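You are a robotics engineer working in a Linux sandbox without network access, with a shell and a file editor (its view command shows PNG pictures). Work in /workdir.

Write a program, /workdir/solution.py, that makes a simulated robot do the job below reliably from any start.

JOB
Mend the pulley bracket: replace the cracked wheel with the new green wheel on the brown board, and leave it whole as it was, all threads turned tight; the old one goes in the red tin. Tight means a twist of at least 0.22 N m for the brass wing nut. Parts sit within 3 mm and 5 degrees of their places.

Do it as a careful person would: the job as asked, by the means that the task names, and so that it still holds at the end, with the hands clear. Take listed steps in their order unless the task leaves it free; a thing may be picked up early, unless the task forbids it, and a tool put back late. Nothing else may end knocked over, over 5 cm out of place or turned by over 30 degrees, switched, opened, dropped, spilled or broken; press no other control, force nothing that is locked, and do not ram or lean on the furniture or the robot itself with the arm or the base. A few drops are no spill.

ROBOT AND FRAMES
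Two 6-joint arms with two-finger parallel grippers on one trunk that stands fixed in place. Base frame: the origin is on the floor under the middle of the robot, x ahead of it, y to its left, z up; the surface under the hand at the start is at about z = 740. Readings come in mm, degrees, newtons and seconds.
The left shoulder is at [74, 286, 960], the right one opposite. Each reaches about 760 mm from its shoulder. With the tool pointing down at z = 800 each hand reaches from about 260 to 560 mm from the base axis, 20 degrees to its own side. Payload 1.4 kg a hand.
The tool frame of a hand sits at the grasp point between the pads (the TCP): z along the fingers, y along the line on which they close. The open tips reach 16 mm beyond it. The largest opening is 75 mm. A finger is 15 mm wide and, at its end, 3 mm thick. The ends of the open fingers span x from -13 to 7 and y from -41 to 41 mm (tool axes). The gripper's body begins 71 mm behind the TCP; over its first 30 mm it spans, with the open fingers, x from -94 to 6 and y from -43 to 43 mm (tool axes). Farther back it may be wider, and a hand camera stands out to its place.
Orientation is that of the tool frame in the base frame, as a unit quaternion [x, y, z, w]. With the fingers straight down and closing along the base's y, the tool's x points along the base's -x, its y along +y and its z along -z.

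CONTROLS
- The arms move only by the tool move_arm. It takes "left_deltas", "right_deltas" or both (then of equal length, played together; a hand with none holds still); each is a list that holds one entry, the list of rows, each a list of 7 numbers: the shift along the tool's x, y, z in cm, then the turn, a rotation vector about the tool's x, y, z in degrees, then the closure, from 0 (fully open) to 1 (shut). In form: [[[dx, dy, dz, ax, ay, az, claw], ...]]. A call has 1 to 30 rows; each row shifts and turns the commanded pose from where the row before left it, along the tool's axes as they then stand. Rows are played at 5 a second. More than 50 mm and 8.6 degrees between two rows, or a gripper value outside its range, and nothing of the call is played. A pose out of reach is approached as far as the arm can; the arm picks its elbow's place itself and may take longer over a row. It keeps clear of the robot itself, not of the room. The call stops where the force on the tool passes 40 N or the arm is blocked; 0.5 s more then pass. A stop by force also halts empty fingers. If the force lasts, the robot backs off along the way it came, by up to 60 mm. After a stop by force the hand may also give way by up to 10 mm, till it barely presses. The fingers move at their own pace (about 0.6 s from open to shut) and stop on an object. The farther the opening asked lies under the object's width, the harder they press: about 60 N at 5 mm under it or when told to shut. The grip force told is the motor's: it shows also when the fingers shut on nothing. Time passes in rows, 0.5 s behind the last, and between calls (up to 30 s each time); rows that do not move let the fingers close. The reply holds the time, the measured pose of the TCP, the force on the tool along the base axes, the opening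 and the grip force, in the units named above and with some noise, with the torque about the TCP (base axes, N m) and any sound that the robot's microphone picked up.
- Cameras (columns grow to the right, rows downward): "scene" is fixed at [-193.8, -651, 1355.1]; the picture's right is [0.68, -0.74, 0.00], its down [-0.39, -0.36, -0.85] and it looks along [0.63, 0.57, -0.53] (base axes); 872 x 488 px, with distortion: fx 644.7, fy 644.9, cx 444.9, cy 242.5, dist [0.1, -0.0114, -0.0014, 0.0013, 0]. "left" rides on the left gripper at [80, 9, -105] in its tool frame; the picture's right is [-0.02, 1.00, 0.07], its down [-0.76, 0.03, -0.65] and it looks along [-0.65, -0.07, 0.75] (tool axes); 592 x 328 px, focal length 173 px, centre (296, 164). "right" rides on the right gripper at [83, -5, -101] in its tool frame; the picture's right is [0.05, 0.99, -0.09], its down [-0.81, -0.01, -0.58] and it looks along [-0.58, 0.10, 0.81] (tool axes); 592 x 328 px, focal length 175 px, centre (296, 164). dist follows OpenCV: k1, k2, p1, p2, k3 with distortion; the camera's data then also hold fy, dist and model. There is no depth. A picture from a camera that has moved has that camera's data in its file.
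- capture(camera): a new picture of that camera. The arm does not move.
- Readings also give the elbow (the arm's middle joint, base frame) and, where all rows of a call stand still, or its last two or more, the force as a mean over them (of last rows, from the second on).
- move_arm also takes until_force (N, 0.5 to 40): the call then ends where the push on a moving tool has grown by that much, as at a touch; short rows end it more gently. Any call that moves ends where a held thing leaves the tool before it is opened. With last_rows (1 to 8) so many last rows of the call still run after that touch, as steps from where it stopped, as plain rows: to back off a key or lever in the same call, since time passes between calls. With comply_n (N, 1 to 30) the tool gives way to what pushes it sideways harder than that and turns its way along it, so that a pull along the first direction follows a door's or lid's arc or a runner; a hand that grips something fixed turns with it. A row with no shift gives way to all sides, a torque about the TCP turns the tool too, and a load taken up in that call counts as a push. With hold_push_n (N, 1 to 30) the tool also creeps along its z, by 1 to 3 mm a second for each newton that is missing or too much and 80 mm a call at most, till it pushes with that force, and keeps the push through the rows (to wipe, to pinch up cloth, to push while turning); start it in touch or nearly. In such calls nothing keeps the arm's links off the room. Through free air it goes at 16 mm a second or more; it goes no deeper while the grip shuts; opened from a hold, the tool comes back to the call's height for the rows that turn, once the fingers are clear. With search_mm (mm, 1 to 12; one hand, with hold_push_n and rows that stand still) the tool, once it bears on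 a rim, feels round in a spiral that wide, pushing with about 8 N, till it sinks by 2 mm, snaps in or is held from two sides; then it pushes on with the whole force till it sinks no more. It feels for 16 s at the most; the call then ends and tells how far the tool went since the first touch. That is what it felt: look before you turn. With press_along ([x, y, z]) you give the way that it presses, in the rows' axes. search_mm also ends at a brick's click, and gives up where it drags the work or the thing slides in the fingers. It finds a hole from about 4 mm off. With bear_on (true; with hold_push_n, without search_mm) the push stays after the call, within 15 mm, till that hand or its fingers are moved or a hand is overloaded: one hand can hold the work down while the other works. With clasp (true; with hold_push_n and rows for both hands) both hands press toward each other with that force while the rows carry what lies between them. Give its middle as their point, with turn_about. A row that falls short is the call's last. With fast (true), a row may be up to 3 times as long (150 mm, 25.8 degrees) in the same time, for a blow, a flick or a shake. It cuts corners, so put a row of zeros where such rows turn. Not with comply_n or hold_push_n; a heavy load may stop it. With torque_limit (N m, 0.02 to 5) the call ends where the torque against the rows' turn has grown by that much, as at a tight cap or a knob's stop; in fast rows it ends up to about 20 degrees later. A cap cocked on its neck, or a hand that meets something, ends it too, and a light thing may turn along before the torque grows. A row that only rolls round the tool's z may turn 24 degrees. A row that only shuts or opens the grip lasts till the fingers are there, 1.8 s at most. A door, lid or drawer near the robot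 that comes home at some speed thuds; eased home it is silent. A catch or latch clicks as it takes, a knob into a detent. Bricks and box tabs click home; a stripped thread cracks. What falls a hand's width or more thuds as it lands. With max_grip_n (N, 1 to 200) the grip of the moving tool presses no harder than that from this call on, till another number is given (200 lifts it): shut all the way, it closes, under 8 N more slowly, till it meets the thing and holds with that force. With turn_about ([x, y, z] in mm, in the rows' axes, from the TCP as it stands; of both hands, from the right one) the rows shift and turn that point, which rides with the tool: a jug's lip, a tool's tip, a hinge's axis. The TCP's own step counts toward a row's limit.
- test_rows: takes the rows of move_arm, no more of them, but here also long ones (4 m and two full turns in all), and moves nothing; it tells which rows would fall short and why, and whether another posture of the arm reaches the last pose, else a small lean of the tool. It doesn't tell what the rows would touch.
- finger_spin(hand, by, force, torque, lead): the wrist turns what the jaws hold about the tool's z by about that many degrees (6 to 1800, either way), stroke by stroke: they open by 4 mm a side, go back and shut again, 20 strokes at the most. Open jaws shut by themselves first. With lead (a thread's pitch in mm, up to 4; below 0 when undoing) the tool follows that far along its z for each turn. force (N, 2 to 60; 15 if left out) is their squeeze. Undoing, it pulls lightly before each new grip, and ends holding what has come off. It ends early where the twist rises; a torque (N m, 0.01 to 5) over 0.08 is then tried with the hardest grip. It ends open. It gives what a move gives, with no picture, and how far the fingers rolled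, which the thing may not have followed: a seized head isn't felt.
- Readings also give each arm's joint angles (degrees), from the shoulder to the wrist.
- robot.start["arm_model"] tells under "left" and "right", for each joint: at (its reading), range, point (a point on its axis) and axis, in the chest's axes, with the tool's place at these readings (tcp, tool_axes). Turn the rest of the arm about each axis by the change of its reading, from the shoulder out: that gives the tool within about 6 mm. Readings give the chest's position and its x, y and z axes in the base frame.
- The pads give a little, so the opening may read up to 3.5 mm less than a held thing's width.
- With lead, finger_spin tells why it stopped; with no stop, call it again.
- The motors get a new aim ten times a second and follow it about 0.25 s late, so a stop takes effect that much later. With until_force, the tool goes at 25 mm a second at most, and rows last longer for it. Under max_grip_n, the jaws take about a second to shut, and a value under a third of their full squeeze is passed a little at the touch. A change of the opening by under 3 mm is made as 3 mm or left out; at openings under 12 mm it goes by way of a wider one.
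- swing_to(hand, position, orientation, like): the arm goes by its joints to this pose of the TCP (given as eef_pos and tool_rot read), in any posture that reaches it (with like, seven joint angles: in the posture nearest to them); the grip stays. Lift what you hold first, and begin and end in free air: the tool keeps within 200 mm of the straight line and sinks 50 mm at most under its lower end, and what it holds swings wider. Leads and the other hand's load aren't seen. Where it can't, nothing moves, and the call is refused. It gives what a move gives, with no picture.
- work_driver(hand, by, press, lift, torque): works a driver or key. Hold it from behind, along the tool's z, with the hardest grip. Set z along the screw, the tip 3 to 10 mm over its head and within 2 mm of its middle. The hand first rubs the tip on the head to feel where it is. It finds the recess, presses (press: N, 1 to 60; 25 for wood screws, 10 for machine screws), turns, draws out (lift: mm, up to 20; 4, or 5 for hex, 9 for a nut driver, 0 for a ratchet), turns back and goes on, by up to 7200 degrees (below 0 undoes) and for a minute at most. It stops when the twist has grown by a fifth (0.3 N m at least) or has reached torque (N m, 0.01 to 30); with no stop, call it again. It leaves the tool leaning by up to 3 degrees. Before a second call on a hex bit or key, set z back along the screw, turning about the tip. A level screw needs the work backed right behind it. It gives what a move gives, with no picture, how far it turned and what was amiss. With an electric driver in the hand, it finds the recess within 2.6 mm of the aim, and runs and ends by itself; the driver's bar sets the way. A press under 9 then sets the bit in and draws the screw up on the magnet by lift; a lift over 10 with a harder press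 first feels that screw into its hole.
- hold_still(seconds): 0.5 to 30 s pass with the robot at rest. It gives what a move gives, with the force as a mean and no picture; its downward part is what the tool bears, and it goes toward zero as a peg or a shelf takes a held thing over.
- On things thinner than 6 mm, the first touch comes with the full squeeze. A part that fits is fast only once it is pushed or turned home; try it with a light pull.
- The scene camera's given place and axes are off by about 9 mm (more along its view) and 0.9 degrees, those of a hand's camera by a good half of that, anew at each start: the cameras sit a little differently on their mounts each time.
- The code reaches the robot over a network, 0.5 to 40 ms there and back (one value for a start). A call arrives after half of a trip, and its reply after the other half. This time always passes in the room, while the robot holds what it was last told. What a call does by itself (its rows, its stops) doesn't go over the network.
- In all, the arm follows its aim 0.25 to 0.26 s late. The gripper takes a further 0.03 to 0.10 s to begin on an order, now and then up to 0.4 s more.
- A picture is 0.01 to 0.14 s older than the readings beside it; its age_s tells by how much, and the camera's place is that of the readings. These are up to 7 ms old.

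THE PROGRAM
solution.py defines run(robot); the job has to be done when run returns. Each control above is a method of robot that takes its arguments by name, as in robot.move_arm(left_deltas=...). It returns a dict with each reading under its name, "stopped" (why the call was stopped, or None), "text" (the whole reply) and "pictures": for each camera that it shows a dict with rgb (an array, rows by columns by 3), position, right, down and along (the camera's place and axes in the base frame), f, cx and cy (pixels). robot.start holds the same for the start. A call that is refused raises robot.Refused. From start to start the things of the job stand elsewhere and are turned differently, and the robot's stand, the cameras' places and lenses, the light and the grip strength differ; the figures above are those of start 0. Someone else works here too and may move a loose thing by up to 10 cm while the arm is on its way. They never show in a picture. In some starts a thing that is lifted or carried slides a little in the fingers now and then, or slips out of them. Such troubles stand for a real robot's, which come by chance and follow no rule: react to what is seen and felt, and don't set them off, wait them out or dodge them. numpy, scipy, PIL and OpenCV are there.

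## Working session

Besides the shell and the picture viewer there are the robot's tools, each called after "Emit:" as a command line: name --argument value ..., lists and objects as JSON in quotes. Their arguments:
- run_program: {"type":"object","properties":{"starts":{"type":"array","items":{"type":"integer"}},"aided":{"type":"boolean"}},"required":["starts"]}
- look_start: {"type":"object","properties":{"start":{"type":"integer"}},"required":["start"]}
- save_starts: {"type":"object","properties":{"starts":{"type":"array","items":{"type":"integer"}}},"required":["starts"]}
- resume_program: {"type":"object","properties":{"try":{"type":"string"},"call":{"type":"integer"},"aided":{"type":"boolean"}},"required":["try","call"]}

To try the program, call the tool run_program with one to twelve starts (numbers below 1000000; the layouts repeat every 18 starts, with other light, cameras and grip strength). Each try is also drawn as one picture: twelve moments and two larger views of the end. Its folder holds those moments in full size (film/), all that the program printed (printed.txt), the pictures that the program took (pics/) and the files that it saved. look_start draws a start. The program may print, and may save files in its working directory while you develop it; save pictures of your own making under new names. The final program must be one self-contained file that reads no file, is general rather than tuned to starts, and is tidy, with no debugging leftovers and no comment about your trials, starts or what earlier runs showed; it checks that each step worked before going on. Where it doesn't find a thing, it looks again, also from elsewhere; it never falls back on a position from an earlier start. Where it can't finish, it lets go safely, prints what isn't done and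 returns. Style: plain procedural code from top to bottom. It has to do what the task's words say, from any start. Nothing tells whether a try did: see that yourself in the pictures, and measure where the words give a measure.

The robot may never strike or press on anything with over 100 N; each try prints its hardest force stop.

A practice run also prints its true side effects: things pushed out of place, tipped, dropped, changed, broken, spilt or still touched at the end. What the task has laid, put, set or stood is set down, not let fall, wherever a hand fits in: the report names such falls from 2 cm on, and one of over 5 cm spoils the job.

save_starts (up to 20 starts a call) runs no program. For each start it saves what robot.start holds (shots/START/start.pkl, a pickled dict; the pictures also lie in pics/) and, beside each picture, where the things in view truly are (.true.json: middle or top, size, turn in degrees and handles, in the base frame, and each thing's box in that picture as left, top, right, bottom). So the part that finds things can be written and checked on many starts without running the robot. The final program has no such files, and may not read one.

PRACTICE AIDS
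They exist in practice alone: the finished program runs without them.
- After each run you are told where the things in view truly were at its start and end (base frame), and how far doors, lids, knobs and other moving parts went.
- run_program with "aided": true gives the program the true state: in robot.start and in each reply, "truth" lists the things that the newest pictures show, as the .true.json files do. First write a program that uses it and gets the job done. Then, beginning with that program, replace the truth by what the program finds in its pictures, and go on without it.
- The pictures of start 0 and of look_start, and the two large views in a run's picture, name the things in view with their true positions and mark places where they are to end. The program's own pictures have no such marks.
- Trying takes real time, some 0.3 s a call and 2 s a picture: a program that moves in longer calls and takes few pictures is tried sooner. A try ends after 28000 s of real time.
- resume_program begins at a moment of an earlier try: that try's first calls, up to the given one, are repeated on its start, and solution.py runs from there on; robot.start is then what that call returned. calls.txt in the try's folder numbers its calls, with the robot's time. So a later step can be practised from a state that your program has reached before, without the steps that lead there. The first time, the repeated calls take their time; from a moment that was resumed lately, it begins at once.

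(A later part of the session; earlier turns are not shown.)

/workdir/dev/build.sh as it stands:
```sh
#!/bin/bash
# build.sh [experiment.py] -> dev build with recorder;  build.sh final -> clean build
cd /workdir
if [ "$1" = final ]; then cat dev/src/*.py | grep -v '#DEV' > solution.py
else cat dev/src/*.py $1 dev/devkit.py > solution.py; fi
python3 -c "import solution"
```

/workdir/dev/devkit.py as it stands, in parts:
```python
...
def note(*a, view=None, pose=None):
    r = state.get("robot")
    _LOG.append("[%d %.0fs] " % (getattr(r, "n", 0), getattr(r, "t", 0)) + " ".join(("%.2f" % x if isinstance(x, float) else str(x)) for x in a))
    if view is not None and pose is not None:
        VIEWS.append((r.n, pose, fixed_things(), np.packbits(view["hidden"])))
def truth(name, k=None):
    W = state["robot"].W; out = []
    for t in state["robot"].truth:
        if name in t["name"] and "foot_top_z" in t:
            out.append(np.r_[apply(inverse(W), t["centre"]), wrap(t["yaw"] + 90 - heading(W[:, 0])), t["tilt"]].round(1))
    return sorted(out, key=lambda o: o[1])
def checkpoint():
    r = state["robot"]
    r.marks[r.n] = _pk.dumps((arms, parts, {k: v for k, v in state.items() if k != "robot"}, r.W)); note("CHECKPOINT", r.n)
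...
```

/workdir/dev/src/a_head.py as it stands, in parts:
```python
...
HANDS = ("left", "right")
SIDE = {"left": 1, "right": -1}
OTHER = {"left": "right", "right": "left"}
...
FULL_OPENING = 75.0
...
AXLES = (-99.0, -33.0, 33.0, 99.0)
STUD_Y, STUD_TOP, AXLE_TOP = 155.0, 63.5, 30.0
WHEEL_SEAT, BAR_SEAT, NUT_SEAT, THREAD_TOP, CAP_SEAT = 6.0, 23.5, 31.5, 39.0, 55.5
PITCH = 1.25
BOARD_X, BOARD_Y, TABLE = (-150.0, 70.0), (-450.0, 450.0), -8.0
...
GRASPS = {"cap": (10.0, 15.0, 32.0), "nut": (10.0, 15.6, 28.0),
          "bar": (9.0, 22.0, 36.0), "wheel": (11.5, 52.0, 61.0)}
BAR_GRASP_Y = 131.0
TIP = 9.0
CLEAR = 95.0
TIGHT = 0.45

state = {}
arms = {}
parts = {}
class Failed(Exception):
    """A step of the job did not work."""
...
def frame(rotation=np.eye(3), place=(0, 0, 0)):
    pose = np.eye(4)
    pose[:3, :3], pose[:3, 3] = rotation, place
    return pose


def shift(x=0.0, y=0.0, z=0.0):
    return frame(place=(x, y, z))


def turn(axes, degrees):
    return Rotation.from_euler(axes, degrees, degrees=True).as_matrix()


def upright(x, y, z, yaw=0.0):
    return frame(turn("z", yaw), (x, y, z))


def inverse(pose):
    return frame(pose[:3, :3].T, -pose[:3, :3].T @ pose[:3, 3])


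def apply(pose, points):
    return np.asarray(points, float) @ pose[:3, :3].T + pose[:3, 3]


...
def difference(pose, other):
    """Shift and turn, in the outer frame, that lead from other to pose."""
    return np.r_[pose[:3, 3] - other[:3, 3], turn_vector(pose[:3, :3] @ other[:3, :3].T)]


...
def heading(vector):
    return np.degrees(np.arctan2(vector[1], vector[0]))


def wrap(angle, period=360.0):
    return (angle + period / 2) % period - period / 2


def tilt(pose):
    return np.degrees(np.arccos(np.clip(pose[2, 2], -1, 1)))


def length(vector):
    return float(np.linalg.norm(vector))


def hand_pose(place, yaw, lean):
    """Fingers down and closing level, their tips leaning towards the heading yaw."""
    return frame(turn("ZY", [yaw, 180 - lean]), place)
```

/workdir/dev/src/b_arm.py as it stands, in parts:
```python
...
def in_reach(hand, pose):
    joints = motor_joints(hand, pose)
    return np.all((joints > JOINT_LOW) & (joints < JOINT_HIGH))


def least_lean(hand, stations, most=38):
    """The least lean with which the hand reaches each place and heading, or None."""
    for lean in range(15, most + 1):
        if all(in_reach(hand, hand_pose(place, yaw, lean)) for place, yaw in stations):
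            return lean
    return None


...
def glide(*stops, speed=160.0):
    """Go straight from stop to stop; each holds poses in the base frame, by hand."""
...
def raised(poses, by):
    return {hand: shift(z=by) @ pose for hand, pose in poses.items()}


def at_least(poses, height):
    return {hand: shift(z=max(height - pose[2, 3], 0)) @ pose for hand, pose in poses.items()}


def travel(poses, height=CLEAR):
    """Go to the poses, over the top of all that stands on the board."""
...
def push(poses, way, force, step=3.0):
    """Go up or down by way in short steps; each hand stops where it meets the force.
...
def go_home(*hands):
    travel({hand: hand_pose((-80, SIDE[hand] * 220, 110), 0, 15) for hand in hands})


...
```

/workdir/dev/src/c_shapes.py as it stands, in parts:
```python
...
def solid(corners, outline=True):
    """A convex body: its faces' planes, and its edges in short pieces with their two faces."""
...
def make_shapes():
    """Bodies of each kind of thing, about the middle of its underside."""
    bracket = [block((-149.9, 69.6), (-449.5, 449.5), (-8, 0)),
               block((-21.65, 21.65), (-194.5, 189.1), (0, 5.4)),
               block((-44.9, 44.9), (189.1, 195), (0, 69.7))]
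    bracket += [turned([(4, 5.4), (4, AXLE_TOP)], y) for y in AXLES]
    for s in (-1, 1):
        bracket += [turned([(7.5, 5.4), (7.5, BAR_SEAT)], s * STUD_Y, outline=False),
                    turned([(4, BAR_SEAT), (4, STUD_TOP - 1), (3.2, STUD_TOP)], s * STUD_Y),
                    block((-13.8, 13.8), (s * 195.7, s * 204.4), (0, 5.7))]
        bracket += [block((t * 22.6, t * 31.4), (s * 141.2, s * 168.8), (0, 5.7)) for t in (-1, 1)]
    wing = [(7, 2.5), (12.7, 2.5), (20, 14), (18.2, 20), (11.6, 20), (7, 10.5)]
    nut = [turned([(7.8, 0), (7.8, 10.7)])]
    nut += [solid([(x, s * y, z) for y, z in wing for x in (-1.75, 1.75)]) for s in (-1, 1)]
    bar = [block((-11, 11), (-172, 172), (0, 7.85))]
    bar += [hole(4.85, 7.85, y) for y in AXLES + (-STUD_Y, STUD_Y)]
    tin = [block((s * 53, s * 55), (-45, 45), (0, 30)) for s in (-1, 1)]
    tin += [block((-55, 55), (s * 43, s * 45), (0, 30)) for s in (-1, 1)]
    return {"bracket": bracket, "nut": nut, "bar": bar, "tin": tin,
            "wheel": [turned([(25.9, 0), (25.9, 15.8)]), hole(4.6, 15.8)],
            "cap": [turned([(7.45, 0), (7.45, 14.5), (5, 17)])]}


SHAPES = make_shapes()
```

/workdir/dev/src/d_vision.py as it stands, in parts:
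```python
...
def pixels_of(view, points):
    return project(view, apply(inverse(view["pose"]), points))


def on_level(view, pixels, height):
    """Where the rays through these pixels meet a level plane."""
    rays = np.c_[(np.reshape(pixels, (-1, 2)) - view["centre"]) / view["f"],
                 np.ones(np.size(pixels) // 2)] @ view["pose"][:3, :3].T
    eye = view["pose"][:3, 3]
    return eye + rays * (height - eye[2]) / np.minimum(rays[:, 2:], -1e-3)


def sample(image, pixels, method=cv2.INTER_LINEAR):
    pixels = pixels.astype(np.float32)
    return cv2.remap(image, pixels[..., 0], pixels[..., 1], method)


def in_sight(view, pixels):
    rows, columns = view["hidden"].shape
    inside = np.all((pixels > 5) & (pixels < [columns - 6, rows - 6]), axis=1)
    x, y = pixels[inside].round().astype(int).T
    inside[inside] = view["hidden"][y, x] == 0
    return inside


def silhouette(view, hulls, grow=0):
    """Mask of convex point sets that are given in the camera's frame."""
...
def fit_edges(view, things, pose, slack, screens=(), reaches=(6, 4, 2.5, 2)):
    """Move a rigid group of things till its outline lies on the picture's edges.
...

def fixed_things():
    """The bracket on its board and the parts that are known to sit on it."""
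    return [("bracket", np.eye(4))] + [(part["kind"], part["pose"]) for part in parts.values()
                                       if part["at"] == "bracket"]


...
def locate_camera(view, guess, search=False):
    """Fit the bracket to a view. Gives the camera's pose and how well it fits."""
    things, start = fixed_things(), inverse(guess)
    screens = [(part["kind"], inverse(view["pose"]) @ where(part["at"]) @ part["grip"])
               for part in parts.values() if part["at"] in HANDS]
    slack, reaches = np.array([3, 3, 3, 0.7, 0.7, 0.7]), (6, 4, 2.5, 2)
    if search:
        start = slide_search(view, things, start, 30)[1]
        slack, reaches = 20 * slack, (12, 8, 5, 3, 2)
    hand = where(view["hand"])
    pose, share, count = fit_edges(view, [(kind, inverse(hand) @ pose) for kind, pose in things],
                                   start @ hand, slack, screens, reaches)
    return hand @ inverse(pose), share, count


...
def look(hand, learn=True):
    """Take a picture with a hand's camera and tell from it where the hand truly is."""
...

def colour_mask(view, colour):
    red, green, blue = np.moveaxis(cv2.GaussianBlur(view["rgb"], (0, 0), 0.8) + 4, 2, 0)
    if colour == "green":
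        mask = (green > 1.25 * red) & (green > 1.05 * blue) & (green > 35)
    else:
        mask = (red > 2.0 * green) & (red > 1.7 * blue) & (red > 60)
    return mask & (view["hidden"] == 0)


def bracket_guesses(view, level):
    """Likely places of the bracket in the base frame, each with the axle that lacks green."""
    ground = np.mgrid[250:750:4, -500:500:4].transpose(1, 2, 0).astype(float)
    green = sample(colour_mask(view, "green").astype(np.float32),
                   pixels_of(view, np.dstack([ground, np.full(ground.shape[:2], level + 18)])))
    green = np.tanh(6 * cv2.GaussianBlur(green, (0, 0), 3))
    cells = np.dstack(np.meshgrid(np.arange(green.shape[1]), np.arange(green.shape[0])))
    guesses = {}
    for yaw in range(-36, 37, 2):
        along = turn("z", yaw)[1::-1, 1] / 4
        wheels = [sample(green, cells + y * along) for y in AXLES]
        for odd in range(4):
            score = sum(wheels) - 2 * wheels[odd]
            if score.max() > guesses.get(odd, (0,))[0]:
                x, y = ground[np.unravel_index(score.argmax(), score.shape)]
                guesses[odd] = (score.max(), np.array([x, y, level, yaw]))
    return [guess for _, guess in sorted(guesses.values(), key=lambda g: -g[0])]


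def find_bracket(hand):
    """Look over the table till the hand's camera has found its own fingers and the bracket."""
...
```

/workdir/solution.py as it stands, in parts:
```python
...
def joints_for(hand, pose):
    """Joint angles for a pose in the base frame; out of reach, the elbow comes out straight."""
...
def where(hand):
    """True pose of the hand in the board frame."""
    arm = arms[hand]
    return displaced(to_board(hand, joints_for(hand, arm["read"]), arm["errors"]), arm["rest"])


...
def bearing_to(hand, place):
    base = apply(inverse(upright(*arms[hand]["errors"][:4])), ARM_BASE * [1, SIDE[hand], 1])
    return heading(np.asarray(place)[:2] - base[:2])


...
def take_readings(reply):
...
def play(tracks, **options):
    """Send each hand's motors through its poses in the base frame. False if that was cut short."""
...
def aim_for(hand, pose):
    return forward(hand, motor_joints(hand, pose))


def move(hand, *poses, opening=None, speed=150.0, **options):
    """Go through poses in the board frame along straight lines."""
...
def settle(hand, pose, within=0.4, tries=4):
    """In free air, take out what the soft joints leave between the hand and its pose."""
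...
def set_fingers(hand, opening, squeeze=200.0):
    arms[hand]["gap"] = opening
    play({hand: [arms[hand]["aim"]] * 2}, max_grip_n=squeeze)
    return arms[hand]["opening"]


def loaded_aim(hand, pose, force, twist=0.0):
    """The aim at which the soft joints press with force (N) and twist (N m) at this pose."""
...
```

View /workdir/tmp/v.png

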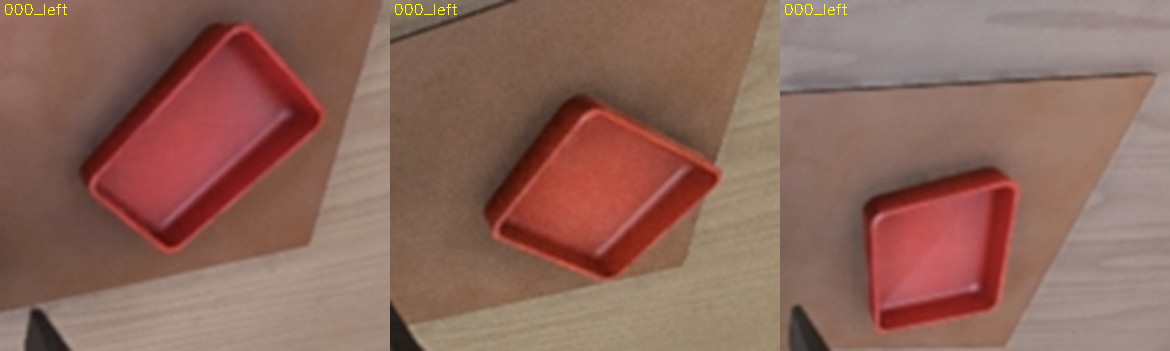

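```bash
cd /workdir && python3 - <<'E'
p='dev/src/c_shapes.py'; s=open(p).read()
a=s.index("    tin = [block"); b=s.index('    return {"bracket"')
s=s[:a]+'''    angles = np.radians(np.r_[0:360:30, 89.9:360:90] + 0.05)
    ways = np.c_[np.cos(angles), np.sin(angles)]
    tin = [solid([(*corner, z) for corner in np.sign(ways) * [47, 37] + 8 * ways for z in (0, 30)])]
'''+s[b:]
open(p,'w').write(s)
p='dev/src/d_vision.py'; s=open(p).read()
s=s.replace('''    screens = [(part["kind"], inverse(view["pose"]) @ where(part["at"]) @ part["grip"])
               for part in parts.values() if part["at"] in HANDS]
''','''    screens = [(part["kind"], inverse(view["pose"]) @ pose_of(name))
               for name, part in parts.items() if part["at"] in ("hand", "board")]
''')
s=s.replace('''def fixed_things():''','''def holders(name):
    return [hand for hand in HANDS if arms[hand]["load"] == name]


def pose_of(name):
    hands = holders(name)
    return where(hands[0]) @ arms[hands[0]]["grip"] if hands else parts[name]["pose"]


def fixed_things():''')
a=s.index("def colour_mask"); b=s.index("def bracket_guesses")
s=s[:a]+'''def green_mask(view):
    red, green, blue = np.moveaxis(cv2.GaussianBlur(view["rgb"], (0, 0), 0.8) + 4, 2, 0)
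    return (green > 1.25 * red) & (green > 1.05 * blue) & (green > 35) & (view["hidden"] == 0)


'''+s[b:]
s=s.replace('colour_mask(view, "green")','green_mask(view)')
open(p,'w').write(s)
E
cat > dev/src/e_parts.py <<'E'


# ---------------------------------------------------------------- where the parts are

def floor_at(place, rim=0.0):
    """Height of the board, or beside it of the table."""
    on_board = (BOARD_X[0] - rim < place[0] < BOARD_X[1] + rim
                and BOARD_Y[0] - rim < place[1] < BOARD_Y[1] + rim)
    return 0.0 if on_board else TABLE


def things_beside(view, name):
    """The bracket and all other known parts, in the camera's frame."""
    back = inverse(view["pose"])
    return [("bracket", back)] + [(part["kind"], back @ pose_of(other))
                                  for other, part in parts.items()
                                  if other not in (name, "tin") and part["at"] != "lost"]


def fit_part(view, name, pose, slack, about=None, reaches=(4, 2.5, 2)):
    """Fit one part to a view; the slack counts along and about the axes of 'about'."""
    about = pose if about is None else about
    inner = inverse(about) @ pose
    found, share, count = fit_edges(view, [(parts[name]["kind"], inner)],
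                                    inverse(view["pose"]) @ about, np.array(slack, float),
                                    things_beside(view, name), reaches)
    return view["pose"] @ found @ inner, share, count


def lying_slack(pose, way):
    level = floor_at(pose[:3, 3], -8) == 0 and tilt(pose) < 2
    return (way, way, 0.05, 0.1, 0.1, 3 * way) if level else (way, way, 3, 8, 8, 3 * way)


def see(view, name):
    """Refit a part that lies loose. False if it is no longer there."""
    part = parts[name]
    pose, share, count = fit_part(view, name, part["pose"], lying_slack(part["pose"], 4),
                                  reaches=(7, 4, 2.5, 2))
    note("see", name, "%.2f %d" % (share, count), told(name, pose))  #DEV
    if not view["sure"] or share < 0.6 or count < 8:
        return False
    part["pose"] = pose
    return True


def colour_mask(view, colour):
    """Pixels of a colour, judged against the brown of the board."""
    ground = np.mgrid[-140:-30:10, -440:440:10, 0:1].reshape(3, -1).T
    pixels = pixels_of(view, ground)
    shades = np.log(cv2.GaussianBlur(view["rgb"], (0, 0), 0.8) + 8)
    x, y = pixels[in_sight(view, pixels)].astype(int).T
    board = np.median(shades[y, x], axis=0) if len(x) > 20 else np.log([170, 120, 95])
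    red, green, blue = np.moveaxis(shades - board, 2, 0)
    return {"green": green_mask(view),
            "red": (red - green > 0.35) & (green - blue < 0.25),
            "brass": (green - blue > 0.45) & (red - green < 0.35),
            "black": (red < -0.85) & (np.abs(red - blue + 0.5) < 0.4) & ~green_mask(view),
            "pale": (green > 0.2) & (red - green < -0.1) & ~green_mask(view)}[colour]


def patches(view, name):
    """Middles of the largest patches that have the part's colour and belong to nothing known."""
    known = [apply(pose, body["corners"]) for kind, pose in things_beside(view, name)
             for body in SHAPES[kind][kind == "bracket":]]
    mask = colour_mask(view, parts[name]["colour"]) & (view["hidden"] + silhouette(view, known, 2) == 0)
    mask = cv2.morphologyEx(mask.astype(np.uint8), cv2.MORPH_OPEN, np.ones((3, 3), np.uint8))
    _, _, stats, middles = cv2.connectedComponentsWithStats(mask)
    return [middles[k] for k in 1 + np.argsort(-stats[1:, 4])[:6] if stats[k, 4] > 25]


def spot(view, name):
    """Find a loose part anywhere in a view."""
    part = parts[name]
    height = SHAPES[part["kind"]][0]["corners"][:, 2].max()
    fits = []
    for middle in patches(view, name) if view["sure"] else []:
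        floor = floor_at(on_level(view, middle, height / 2)[0])
        x, y, _ = on_level(view, middle, floor + height / 2)[0]
        for yaw in [0] if part["kind"] in ("wheel", "cap") else range(0, 180, 20):
            guess = upright(x, y, floor, yaw)
            fits.append(fit_part(view, name, guess, lying_slack(guess, 15), reaches=(10, 7, 4, 3, 2)))
    pose, share, count = max(fits, key=merit, default=(None, 0, 0))
    note("spot", name, len(fits), "%.2f %d" % (share, count), told(name, pose) if fits else "")  #DEV
    if share < 0.65 or count < 12:
        return False
    part.update(at="board", pose=pose)
    return True


def search(name):
    """Look over the board for a part, first where it was last."""
    part = parts[name]
    part["at"] = "lost"
    stations = [(hand, np.array([x, SIDE[hand] * y, 125.0])) for hand in HANDS
                for x in (-70, -150, 10) for y in (310, 190, 60)]
    stations.sort(key=lambda station: length(station[1] + [50, 0, 0] - part["pose"][:3, 3]))
    for hand, place in stations:
        pose = hand_pose(place, 0, 12)
        if in_reach(hand, pose) and arms[hand]["load"] != "bar":
            travel({hand: pose})
            if spot(look(hand), name):
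                return
    raise Failed(f"the {name} was not found")


def see_load(view):
    """Correct the grip where the part in the fingers has slid."""
    arm = arms[view["hand"]]
    hand = view["pose"] @ inverse(arm["mount"])
    kept = fit_part(view, arm["load"], hand @ arm["grip"], [0.01] * 6, hand, reaches=(2,))
    slid = max((fit_part(view, arm["load"], shift(z=-sunk) @ hand @ arm["grip"],
                         (3, 0.5, 3, 2, 8, 2), hand) for sunk in (0, 4, 8)), key=merit)
    note("load", arm["load"], "%.2f %d %.2f" % (kept[1], kept[2], slid[1]), difference(slid[0], kept[0]).round(1), told(arm["load"], kept[0]))  #DEV
    if slid[1] > max(kept[1] + 0.15, 0.55):
        arm["grip"] = inverse(hand) @ slid[0]


def see_nut(hand):
    """Look how high the nut stands on its stud. Gives the heading of its wings."""
    name, view = hand + " nut", look(hand, learn=False)
    fits = [fit_part(view, name, upright(0, SIDE[hand] * STUD_Y, z, yaw), (0.3, 0.3, 3, 0.5, 0.5, 15))
            for z in np.linspace(NUT_SEAT, THREAD_TOP, 3) for yaw in range(0, 180, 20)]
    pose, share, _ = max(fits, key=merit)
    note("nut", "%.2f" % share, told(name, pose))  #DEV
    if share < 0.5:
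        raise Failed(f"the {name} is not seen on its stud")
    parts[name]["pose"] = upright(0, SIDE[hand] * STUD_Y, pose[2, 3], heading(pose[:, 0]))
    return heading(pose[:, 1])
E
cat > dev/src/f_handle.py <<'E'


# ---------------------------------------------------------------- taking and placing parts

def work_heading(hand, place):
    return float(np.clip(bearing_to(hand, place), -45, 45))


def grasp_pose(hand, name, goal=None):
    """How the hand takes a part so that it can also bring it to the goal; None if it cannot."""
    kind, pose = parts[name]["kind"], parts[name]["pose"]
    inner = [0, SIDE[hand] * BAR_GRASP_Y * (kind == "bar"), GRASPS[kind][0]]
    place = apply(pose, inner)
    place[2] = max(place[2], floor_at(place, 15) + TIP)
    yaw = work_heading(hand, place)
    if kind in ("nut", "bar"):
        wanted = -90 * SIDE[hand] if kind == "bar" else yaw
        yaw = wanted + wrap(heading(pose[:, 1]) - wanted, 180)
    stations = [(np.r_[place[:2], CLEAR], yaw)]
    if goal is not None:
        stations.append((np.r_[goal[0], goal[1] + inner[1], CLEAR],
                         yaw if kind == "bar" else work_heading(hand, goal)))
    lean = least_lean(hand, stations)
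    return None if lean is None else hand_pose(place, yaw, lean)


def grasp_poses(hands, name, goal):
    poses = {hand: grasp_pose(hand, name, goal) for hand in hands}
    if any(pose is None for pose in poses.values()):
        raise Failed(f"the {name} is out of reach")
    return poses


def reach_for(hands, name, goal):
    """Bring the open fingers round a part, looking on the way whether it is still there."""
    part = parts[name]
    for _ in range(5):
        if part["at"] == "lost":
            search(name)
        for hand in hands:
            arms[hand]["gap"] = GRASPS[part["kind"]][2]
        for height in (26, 0):
            travel(raised(grasp_poses(hands, name, goal), height))
            views = [look(hand) for hand in hands]
            if part["at"] != "bracket" and not all([see(view, name) for view in views]):
                part["at"] = "lost"
                move(at_least({hand: where(hand) for hand in hands}, CLEAR))
                break
            settle(raised(grasp_poses(hands, name, goal), height), 1.6 if height else 1.1)
        else:
            return grasp_poses(hands, name, goal)
    raise Failed(f"the {name} could not be reached")


def close_on(hands, name):
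    """Grip the part between the fingers and note how it sits there."""
    part = parts[name]
    set_fingers(hands, 0, 40)
    if any(abs(arms[hand]["opening"] + 1 - GRASPS[part["kind"]][1]) > 3.5 for hand in hands):
        raise Failed(f"the fingers missed the {name}")
    for hand in hands:
        view = look(hand, learn=False)
        seen = view["pose"] @ inverse(arms[hand]["mount"])
        about = frame(part["pose"][:3, :3], seen[:3, 3])
        pose, share, _ = fit_part(view, name, part["pose"], lying_slack(part["pose"], 2), about)
        arms[hand]["grip"] = inverse(seen) @ (pose if share > 0.55 else part["pose"])
        note("grip", name, arms[hand]["opening"], "%.2f" % share, told(name, pose), (pose[:3, 3] - seen[:3, 3]).round(1))  #DEV
    for hand in hands:
        arms[hand]["load"] = name
    part["at"] = "hand"


def let_go(name, pose, at):
    hands = holders(name)
    set_fingers(hands, GRASPS[parts[name]["kind"]][2])
    for hand in hands:
        arms[hand]["load"] = None
    parts[name].update(at=at, pose=pose)


def check_hold(name):
    width = GRASPS[parts[name]["kind"]][1]
    if any(arms[hand]["opening"] < width - 6 for hand in holders(name)):
        raise Failed(f"the {name} slipped out of the fingers")


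def carrying_poses(name, place, yaw=None):
    """Poses of the hands at which the part that they hold stands upright at the place."""
    poses = {}
    for hand in holders(name):
        loose = inverse(arms[hand]["grip"])
        wanted = work_heading(hand, place) if yaw is None else yaw
        spin = 0 if name == "bar" else wanted + 90 - heading(loose[:, 1])
        poses[hand] = upright(*place, spin) @ loose
    return poses


def carry(name, place, within, yaw=None):
    """Bring a held part to a place in free air, and true it up by eye."""
    travel(raised(carrying_poses(name, place, yaw), 10))
    for rise in (10, 0) if within < 1 else (10,):
        check_hold(name)
        for hand in holders(name):
            see_load(look(hand))
        poses = carrying_poses(name, place, yaw)
        if rise:
            move(poses, speed=50)
        settle(poses, within)
    return poses


def lay(name, place, yaw=None):
    """Set a held part down, feeling for the surface."""
    poses = carry(name, np.add(place, [0, 0, 4]), 2.0, yaw)
    poses, met = push(poses, -10, 3.5, step=2)
    if len(met) < len(poses):
        raise Failed(f"the {name} did not come to rest")
    rest = pose_of(name)
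    move(raised(poses, 1))
    let_go(name, upright(*rest[:2, 3], place[2], heading(rest[:, 0])), "board")
    move(raised(poses, 35))
    if not any(see(look(hand), name) for hand in poses):
        parts[name]["at"] = "lost"
        raise Failed(f"the {name} is not seen where it was set down")


def thread_on(name, y, top, seat):
    """Lower a held part over the pin that ends at the height top, down to its seat."""
    aside = [(0, 0), (0, 0)] + [r * turn("z", a)[:2, 0] for r in (1.5, 3) for a in range(0, 360, 60)]
    for dx, dy in aside:
        start = carry(name, (dx, y + dy, top + 3), 0.5)
        poses, _ = push(start, seat - top - 6, 7)
        check_hold(name)
        heights = [(where(hand) @ arms[hand]["grip"] @ shift(y=poses[hand][1, 3] - y))[2, 3]
                   for hand in poses]
        note("thread", name, dx, dy, np.round(heights, 1), told(name, pose_of(name)))  #DEV
        if max(heights) < seat + 2.5:
            return poses
        move(start, speed=50)
    raise Failed(f"the {name} would not go on")
E
cat > dev/src/g_job.py <<'E'


# ---------------------------------------------------------------- caps

def hold_down(hand):
    """Press the shut fingertips on the middle of the keeper bar."""
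    place = np.array([0, -15.0 * SIDE[hand], NUT_SEAT + TIP])
    yaw = bearing_to(hand, place)
    lean = least_lean(hand, [(place + [0, 0, 55], yaw)], most=58)
    if lean is None:
        raise Failed("the bracket cannot be held down")
    pose = hand_pose(place, yaw, lean)
    arms[hand]["gap"] = 0
    for height in (20, 4):
        travel(raised({hand: pose}, height))
        look(hand)
    settle(raised({hand: pose}, 4), 1.2)
    pose = push(raised({hand: pose}, 2), -6, 3, step=2)[0][hand]
    for force in range(5, 36, 5):
        glide({hand: loaded_aim(hand, pose, force)}, speed=50)
        st(hand, "hold", lean, force)  #DEV
        if arms[hand]["force"][2] > 19:
            break
    if arms[hand]["force"][2] < 10:
        raise Failed("the bracket is not held down")
    return pose


def remove_cap(hand):
    name, place = hand + " cap", (-120, SIDE[hand] * 195, 0)
    seated = parts[name]["at"] == "bracket"
    poses = reach_for([hand], name, place)
    if seated:
        resting = {OTHER[hand]: hold_down(OTHER[hand])}
    close_on([hand], name)
    if seated:
        for rise in range(3, 22, 3):
            move(raised(poses, rise))
            st(hand, "pull", rise, truth("line br"))  #DEV
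            lifted, stuck = where(hand)[2, 3] - poses[hand][2, 3], arms[hand]["force"][2] < -5
            if lifted > 8:
                break
        if stuck:
            move(poses, speed=30)
            let_go(name, parts[name]["pose"], "bracket")
            raise Failed(f"the {name} would not come off")
        move(resting, raised(resting, 20), speed=80)
        go_home(OTHER[hand])
    lay(name, place)


def fit_cap(hand):
    name, y = hand + " cap", SIDE[hand] * STUD_Y
    reach_for([hand], name, (0, y))
    close_on([hand], name)
    poses = thread_on(name, y, STUD_TOP, CAP_SEAT + 2)
    poses, _ = push(poses, -14, 20, step=2)
    st(hand, "cap", told(name, pose_of(name)))  #DEV
    poses = {hand: frame(poses[hand][:3, :3], where(hand)[:3, 3] + [0, 0, 2])}
    move(poses)
    let_go(name, shift(0, y, CAP_SEAT), "bracket")
    move(raised(poses, 30))
    see(look(hand), name)


# ---------------------------------------------------------------- wing nuts

def fork_pose(hand, angle, z):
    """The hand astride its stud, turned by angle from the middle of its roll."""
    middle, outward = arms[hand]["fork"]
    return frame(outward @ hand_pose((0, 0, 0), middle + angle, 15)[:3, :3],
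                 (0, SIDE[hand] * STUD_Y, z))


def set_up_fork(hand, sense):
    """Find how the hand must slant to turn about its stud, and true the turn up by eye."""
    arm = arms[hand]
    bearing = bearing_to(hand, (0, SIDE[hand] * STUD_Y))
    for slant in range(16):
        arm["fork"] = bearing + arm["errors"][8], turn("ZYZ", [bearing, -slant, -bearing])
        if all(in_reach(hand, fork_pose(hand, angle, FORK_UP)) for angle in (-SWING, 0, SWING)):
            break
    note("fork", slant)  #DEV
    arm["gap"], rests = FORK_GAP, []
    for angle in (85 * sense, 0, -85 * sense):
        travel({hand: fork_pose(hand, angle, FORK_UP + 6)}, FORK_UP if rests else CLEAR)
        look(hand)
        rests.append(arm["rest"])
    arm["rest"] = np.mean(rests, axis=0)


def wing_angle(hand):
    return wrap(see_nut(hand) - arms[hand]["fork"][0], 180)


def stroke(hand, wings, by):
    """Straddle the nut and push its wings round from one angle by up to half a turn."""
    nut, sense = parts[hand + " nut"], np.sign(by)
    start = np.clip(wings, -SWING, SWING)
    end = np.clip(wings + by + sense * PLAY[sense], -SWING, SWING)
    by = end - sense * PLAY[sense] - wings
    z = nut["pose"][2, 3] + 12.5
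    now = wrap(heading(where(hand)[:, 1]) - 90 - arms[hand]["fork"][0])
    path = [(angle, z + 22) for angle in np.linspace(now, start, int(abs(start - now) / 23.5) + 2)[1:]]
    path += [(start, z + 10)]
    path += [(angle, z) for angle in np.linspace(start, end, int(abs(end - start) / 25.6) + 2)]
    path += [(end, z), (end - 17 * sense, z + 6), (end - 17 * sense, z + 22)]
    if not play({hand: [aim_for(hand, fork_pose(hand, *point)) for point in path]}):
        raise Failed(f"the fingers caught on the {hand} nut")
    nut["pose"] = nut["pose"] @ upright(0, 0, PITCH * by / 360, by)
    nut["pose"][2, 3] = np.clip(nut["pose"][2, 3], NUT_SEAT, THREAD_TOP)
    return by


def spin(hand, by):
    """Turn the free-running nut stroke by stroke; above 0 undoes it."""
    sense, wings = np.sign(by), wing_angle(hand)
    while by * sense > 15:
        wings = wrap(wings + 45 * sense, 180) - 45 * sense
        done = stroke(hand, wings, by)
        wings, by = wings + done, by - done


def grip_hub(hand, angle):
    """Lower the fingers round the nut's hub."""
    poses = {hand: fork_pose(hand, angle, parts[hand + " nut"]["pose"][2, 3] + GRASPS["nut"][0])}
    move(raised(poses, 24), poses)
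    look(hand)
    settle(poses, 1.0)
    return poses


def remove_nut(hand):
    name, place = hand + " nut", (-120, SIDE[hand] * 135, 0)
    if parts[name]["at"] != "bracket":
        reach_for([hand], name, place)
        close_on([hand], name)
        return lay(name, place)
    set_up_fork(hand, 1)
    for _ in range(4):
        wings = wing_angle(hand)
        to_go = 360 * (THREAD_TOP - parts[name]["pose"][2, 3]) / PITCH
        spin(hand, 180 * max(np.ceil(to_go / 180 + 0.5), 2) - wings)
        poses = grip_hub(hand, wing_angle(hand))
        close_on([hand], name)
        if not push(poses, 6, 6)[1]:
            move(at_least(poses, CLEAR), speed=60)
            return lay(name, place)
        move(poses)
        let_go(name, parts[name]["pose"], "bracket")
        arms[hand]["gap"] = FORK_GAP
        move(raised(poses, 24))
    raise Failed(f"the {name} would not come off")


def twist(hand):
    """The twist with which the hand turns clockwise, as a mean of several readings."""
    readings = [arms[hand]["torque"][2]]
    for _ in range(3):
        play({hand: [arms[hand]["aim"]]})
        readings.append(arms[hand]["torque"][2])
    return np.mean(readings)


def tighten(hand):
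    """Grip the hub and turn it clockwise as far as the wrist goes. True once it is tight."""
    angle = wrap(wing_angle(hand) - 10, 180) + 10
    z = grip_hub(hand, angle)[hand][2, 3]
    set_fingers([hand], 0)
    angles = np.linspace(angle, -90, int((angle + 90) / 4) + 2)[1:]
    seated = not play({hand: [aim_for(hand, fork_pose(hand, a, z)) for a in angles]}, torque_limit=0.15)
    angle, tight = wrap(heading(where(hand)[:, 1]) - 90 - arms[hand]["fork"][0]), False
    st(hand, "seated", seated, angle, truth("nut"))  #DEV
    while seated and not tight and angle > -SWING:
        angle -= 1.5
        move({hand: fork_pose(hand, angle, z)})
        st(hand, "  tighten", angle, truth("nut")[hand == "left"][3])  #DEV
        tight = arms[hand]["torque"][2] > TIGHT and twist(hand) > TIGHT
    angle = wrap(heading(where(hand)[:, 1]) - 90 - arms[hand]["fork"][0]) + 2
    move({hand: fork_pose(hand, angle, z)})
    set_fingers([hand], FORK_GAP)
    move({hand: fork_pose(hand, angle, z + 24)})
    return tight


def fit_nut(hand):
    name, y = hand + " nut", SIDE[hand] * STUD_Y
    if parts[name]["at"] != "bracket":
        reach_for([hand], name, (0, y))
        close_on([hand], name)
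        poses = thread_on(name, y, STUD_TOP, THREAD_TOP)
        let_go(name, upright(0, y, THREAD_TOP, heading(pose_of(name)[:, 0])), "bracket")
        move(at_least(poses, FORK_UP))
    set_up_fork(hand, -1)
    for _ in range(8):
        wings = wing_angle(hand)
        to_go = 360 * (parts[name]["pose"][2, 3] - NUT_SEAT) / PITCH
        spin(hand, -180 * max(to_go // 180 - 2, 0) - (wings + 100) % 180)
        wing_angle(hand)
        if parts[name]["pose"][2, 3] < NUT_SEAT + 1.8 and tighten(hand):
            return
    raise Failed(f"the {name} did not come tight")


# ---------------------------------------------------------------- bar and wheels

def remove_bar():
    place = (-66, 0, 0)
    poses = reach_for(HANDS, "bar", place)
    close_on(HANDS, "bar")
    if push(poses, 9, 9)[1]:
        move(poses)
        let_go("bar", parts["bar"]["pose"], "bracket")
        raise Failed("the bar would not lift")
    move(at_least(poses, CLEAR), speed=50)
    lay("bar", place)


def fit_bar():
    reach_for(HANDS, "bar", (0, 0))
    close_on(HANDS, "bar")
    poses = thread_on("bar", 0, STUD_TOP, BAR_SEAT)
    let_go("bar", shift(0, 0, BAR_SEAT), "bracket")
    move(at_least(poses, CLEAR))
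    go_home(*HANDS)


def fetch_wheel(name, hand, goal):
    """Get a wheel into this hand, by way of the other hand and the board if it lies too far."""
    if parts[name]["at"] == "lost":
        search(name)
    first = hand if grasp_pose(hand, name, goal) is not None else OTHER[hand]
    if first != hand or tilt(parts[name]["pose"]) > 4:
        place = (-116, SIDE[hand] * 55, 0)
        go_home(OTHER[first])
        reach_for([first], name, place)
        close_on([first], name)
        lay(name, place)
    go_home(OTHER[hand])
    reach_for([hand], name, goal)
    close_on([hand], name)


def bin_old_wheel():
    tin = parts["tin"]
    fetch_wheel("cracked wheel", "left", tin["pose"][:3, 3])
    for _ in range(4):
        place = tin["pose"][:3, 3] + [0, 0, 4]
        straight = work_heading("left", place)
        yaw = straight + np.clip(wrap(heading(tin["pose"][:, 1]) - straight, 180), -25, 25)
        travel(carrying_poses("cracked wheel", place + [0, 0, 40], yaw))
        if not see(look("left"), "tin"):
            search("tin")
        elif length(tin["pose"][:2, 3] - place[:2]) < 4:
            lay("cracked wheel", tin["pose"][:3, 3] + [0, 0, 4], yaw)
            return go_home("left")
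    raise Failed("the tin was not reached")


def fit_new_wheel():
    y = state["axle"]
    far = least_lean("right", [((0, y, CLEAR), work_heading("right", (0, y)))]) is None
    hand = "left" if far else "right"
    fetch_wheel("new wheel", hand, (0, y))
    thread_on("new wheel", y, AXLE_TOP, WHEEL_SEAT)
    let_go("new wheel", shift(0, y, WHEEL_SEAT), "bracket")
    go_home(hand)


# ---------------------------------------------------------------- the job

def start_up(robot):
    state["robot"] = robot
    for hand in HANDS:
        arms[hand] = {"gap": FULL_OPENING, "load": None, "rest": np.zeros(6), "sightings": []}
    take_readings(robot.start)
    things = [("bar", "bar", "pale", "bracket", (0, 0, BAR_SEAT)),
              ("tin", "tin", "red", "lost", (0, BOARD_Y[1], 0)),
              ("new wheel", "wheel", "green", "lost", (0, BOARD_Y[0], 0))]
    things += [(f"wheel {y}", "wheel", "green", "bracket", (0, y, WHEEL_SEAT)) for y in AXLES]
    for hand in HANDS:
        arms[hand]["aim"] = arms[hand]["read"]
        things += [(hand + " cap", "cap", "black", "bracket", (0, SIDE[hand] * STUD_Y, CAP_SEAT)),
                   (hand + " nut", "nut", "brass", "bracket", (0, SIDE[hand] * STUD_Y, NUT_SEAT))]
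    for name, kind, colour, at, place in things:
        parts[name] = {"kind": kind, "colour": colour, "at": at, "pose": shift(*place)}


def survey():
    """Find the bracket with both hands, tell which wheel is cracked, find the tin and new wheel."""
    greens = []
    for hand in HANDS:
        find_bracket(hand)
        for place, yaw, lean in (((-60, 140, 100), -45, 12), ((-50, 120, 110), 0, 20)):
            travel({hand: hand_pose(np.multiply(place, [1, SIDE[hand], 1]), SIDE[hand] * yaw, lean)})
            view = look(hand)
            tops = np.array([[(-19, y + along, WHEEL_SEAT + 16) for along in (-8, 0, 8)] for y in AXLES])
            greens.append(sample(green_mask(view).astype(np.float32), pixels_of(view, tops)).mean(axis=1))
        search("tin" if hand == "left" else "new wheel")
    odd = [y for y, green in zip(AXLES, np.max(greens, axis=0)) if green < 0.5]
    note("greens", np.array(greens).tolist())  #DEV
    if len(odd) != 1:
        raise Failed("the cracked wheel was not made out")
    state["axle"] = odd[0]
    parts["cracked wheel"] = {**parts.pop(f"wheel {odd[0]}"), "colour": "pale"}


STEPS = [("find the parts", survey),
         ("pull the right cap off", remove_cap, "right"),
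         ("pull the left cap off", remove_cap, "left"),
         ("undo the right nut", remove_nut, "right"),
         ("undo the left nut", remove_nut, "left"),
         ("lift the keeper bar off", remove_bar),
         ("put the cracked wheel in the tin", bin_old_wheel),
         ("fit the new wheel", fit_new_wheel),
         ("put the keeper bar back", fit_bar),
         ("tighten the right nut", fit_nut, "right"),
         ("tighten the left nut", fit_nut, "left"),
         ("push the right cap on", fit_cap, "right"),
         ("push the left cap on", fit_cap, "left")]
E
cat > dev/x1.py <<'E'
def st(h,*a):
    A=arms[h]; note(*a,'at',where(h)[:3,3].round(1),'dq',(joints_for(h,A['aim'])-joints_for(h,A['read']))[3:].round(1),'F',A['force'],A['torque'][2],'op',A['opening'])
def told(name,pose):
    k=parts[name]['kind']; key={'new wheel':'green wheel','cracked wheel':'cracked','bar':'keeper','tin':'red tin'}.get(name,k)
    c=apply(pose,[0,0,{'cap':8.5,'nut':10,'bar':4,'wheel':8,'tin':15}[k]]); s='%s y%.0f t%.0f'%(pose[:3,3].round(1),heading(pose[:,0]),tilt(pose))
    T=truth(key)
    if T:
        t=min(T,key=lambda t:length(t[:3]-c)); s+=' err %s %.0f T%d'%((c-t[:3]).round(1),wrap(heading(pose[:,0])-t[3]+90*(k=='tin'),180)*(k in('nut','bar','tin')),t[4])
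    return s
E
sed -i 's/for t in state\["robot"\].truth:/for t in state["robot"].truth or []:/' dev/devkit.py
cat > dev/e7.py <<'E'
def run(robot):
    start_up(robot)
    for title,step,*args in STEPS[:3]:
        note('=====',title); step(*args); checkpoint()
    global TIGHT
    TIGHT=1.5
    set_up_fork('left',-1); tighten('left')
E
cat dev/x1.py dev/e7.py > tmp/exp.py
sed -i 's/^TIGHT = 0.45/TIGHT = 0.45\nFORK_GAP, FORK_UP, SWING = 24.0, 74.0, 102.0\nPLAY = {1: 46.0, -1: 52.0}/' dev/src/a_head.py; dev/build.sh tmp/exp.py; python3 -m pyflakes solution.py 2>&1 | head
```

```text
python3.13: No module named pyflakes
```

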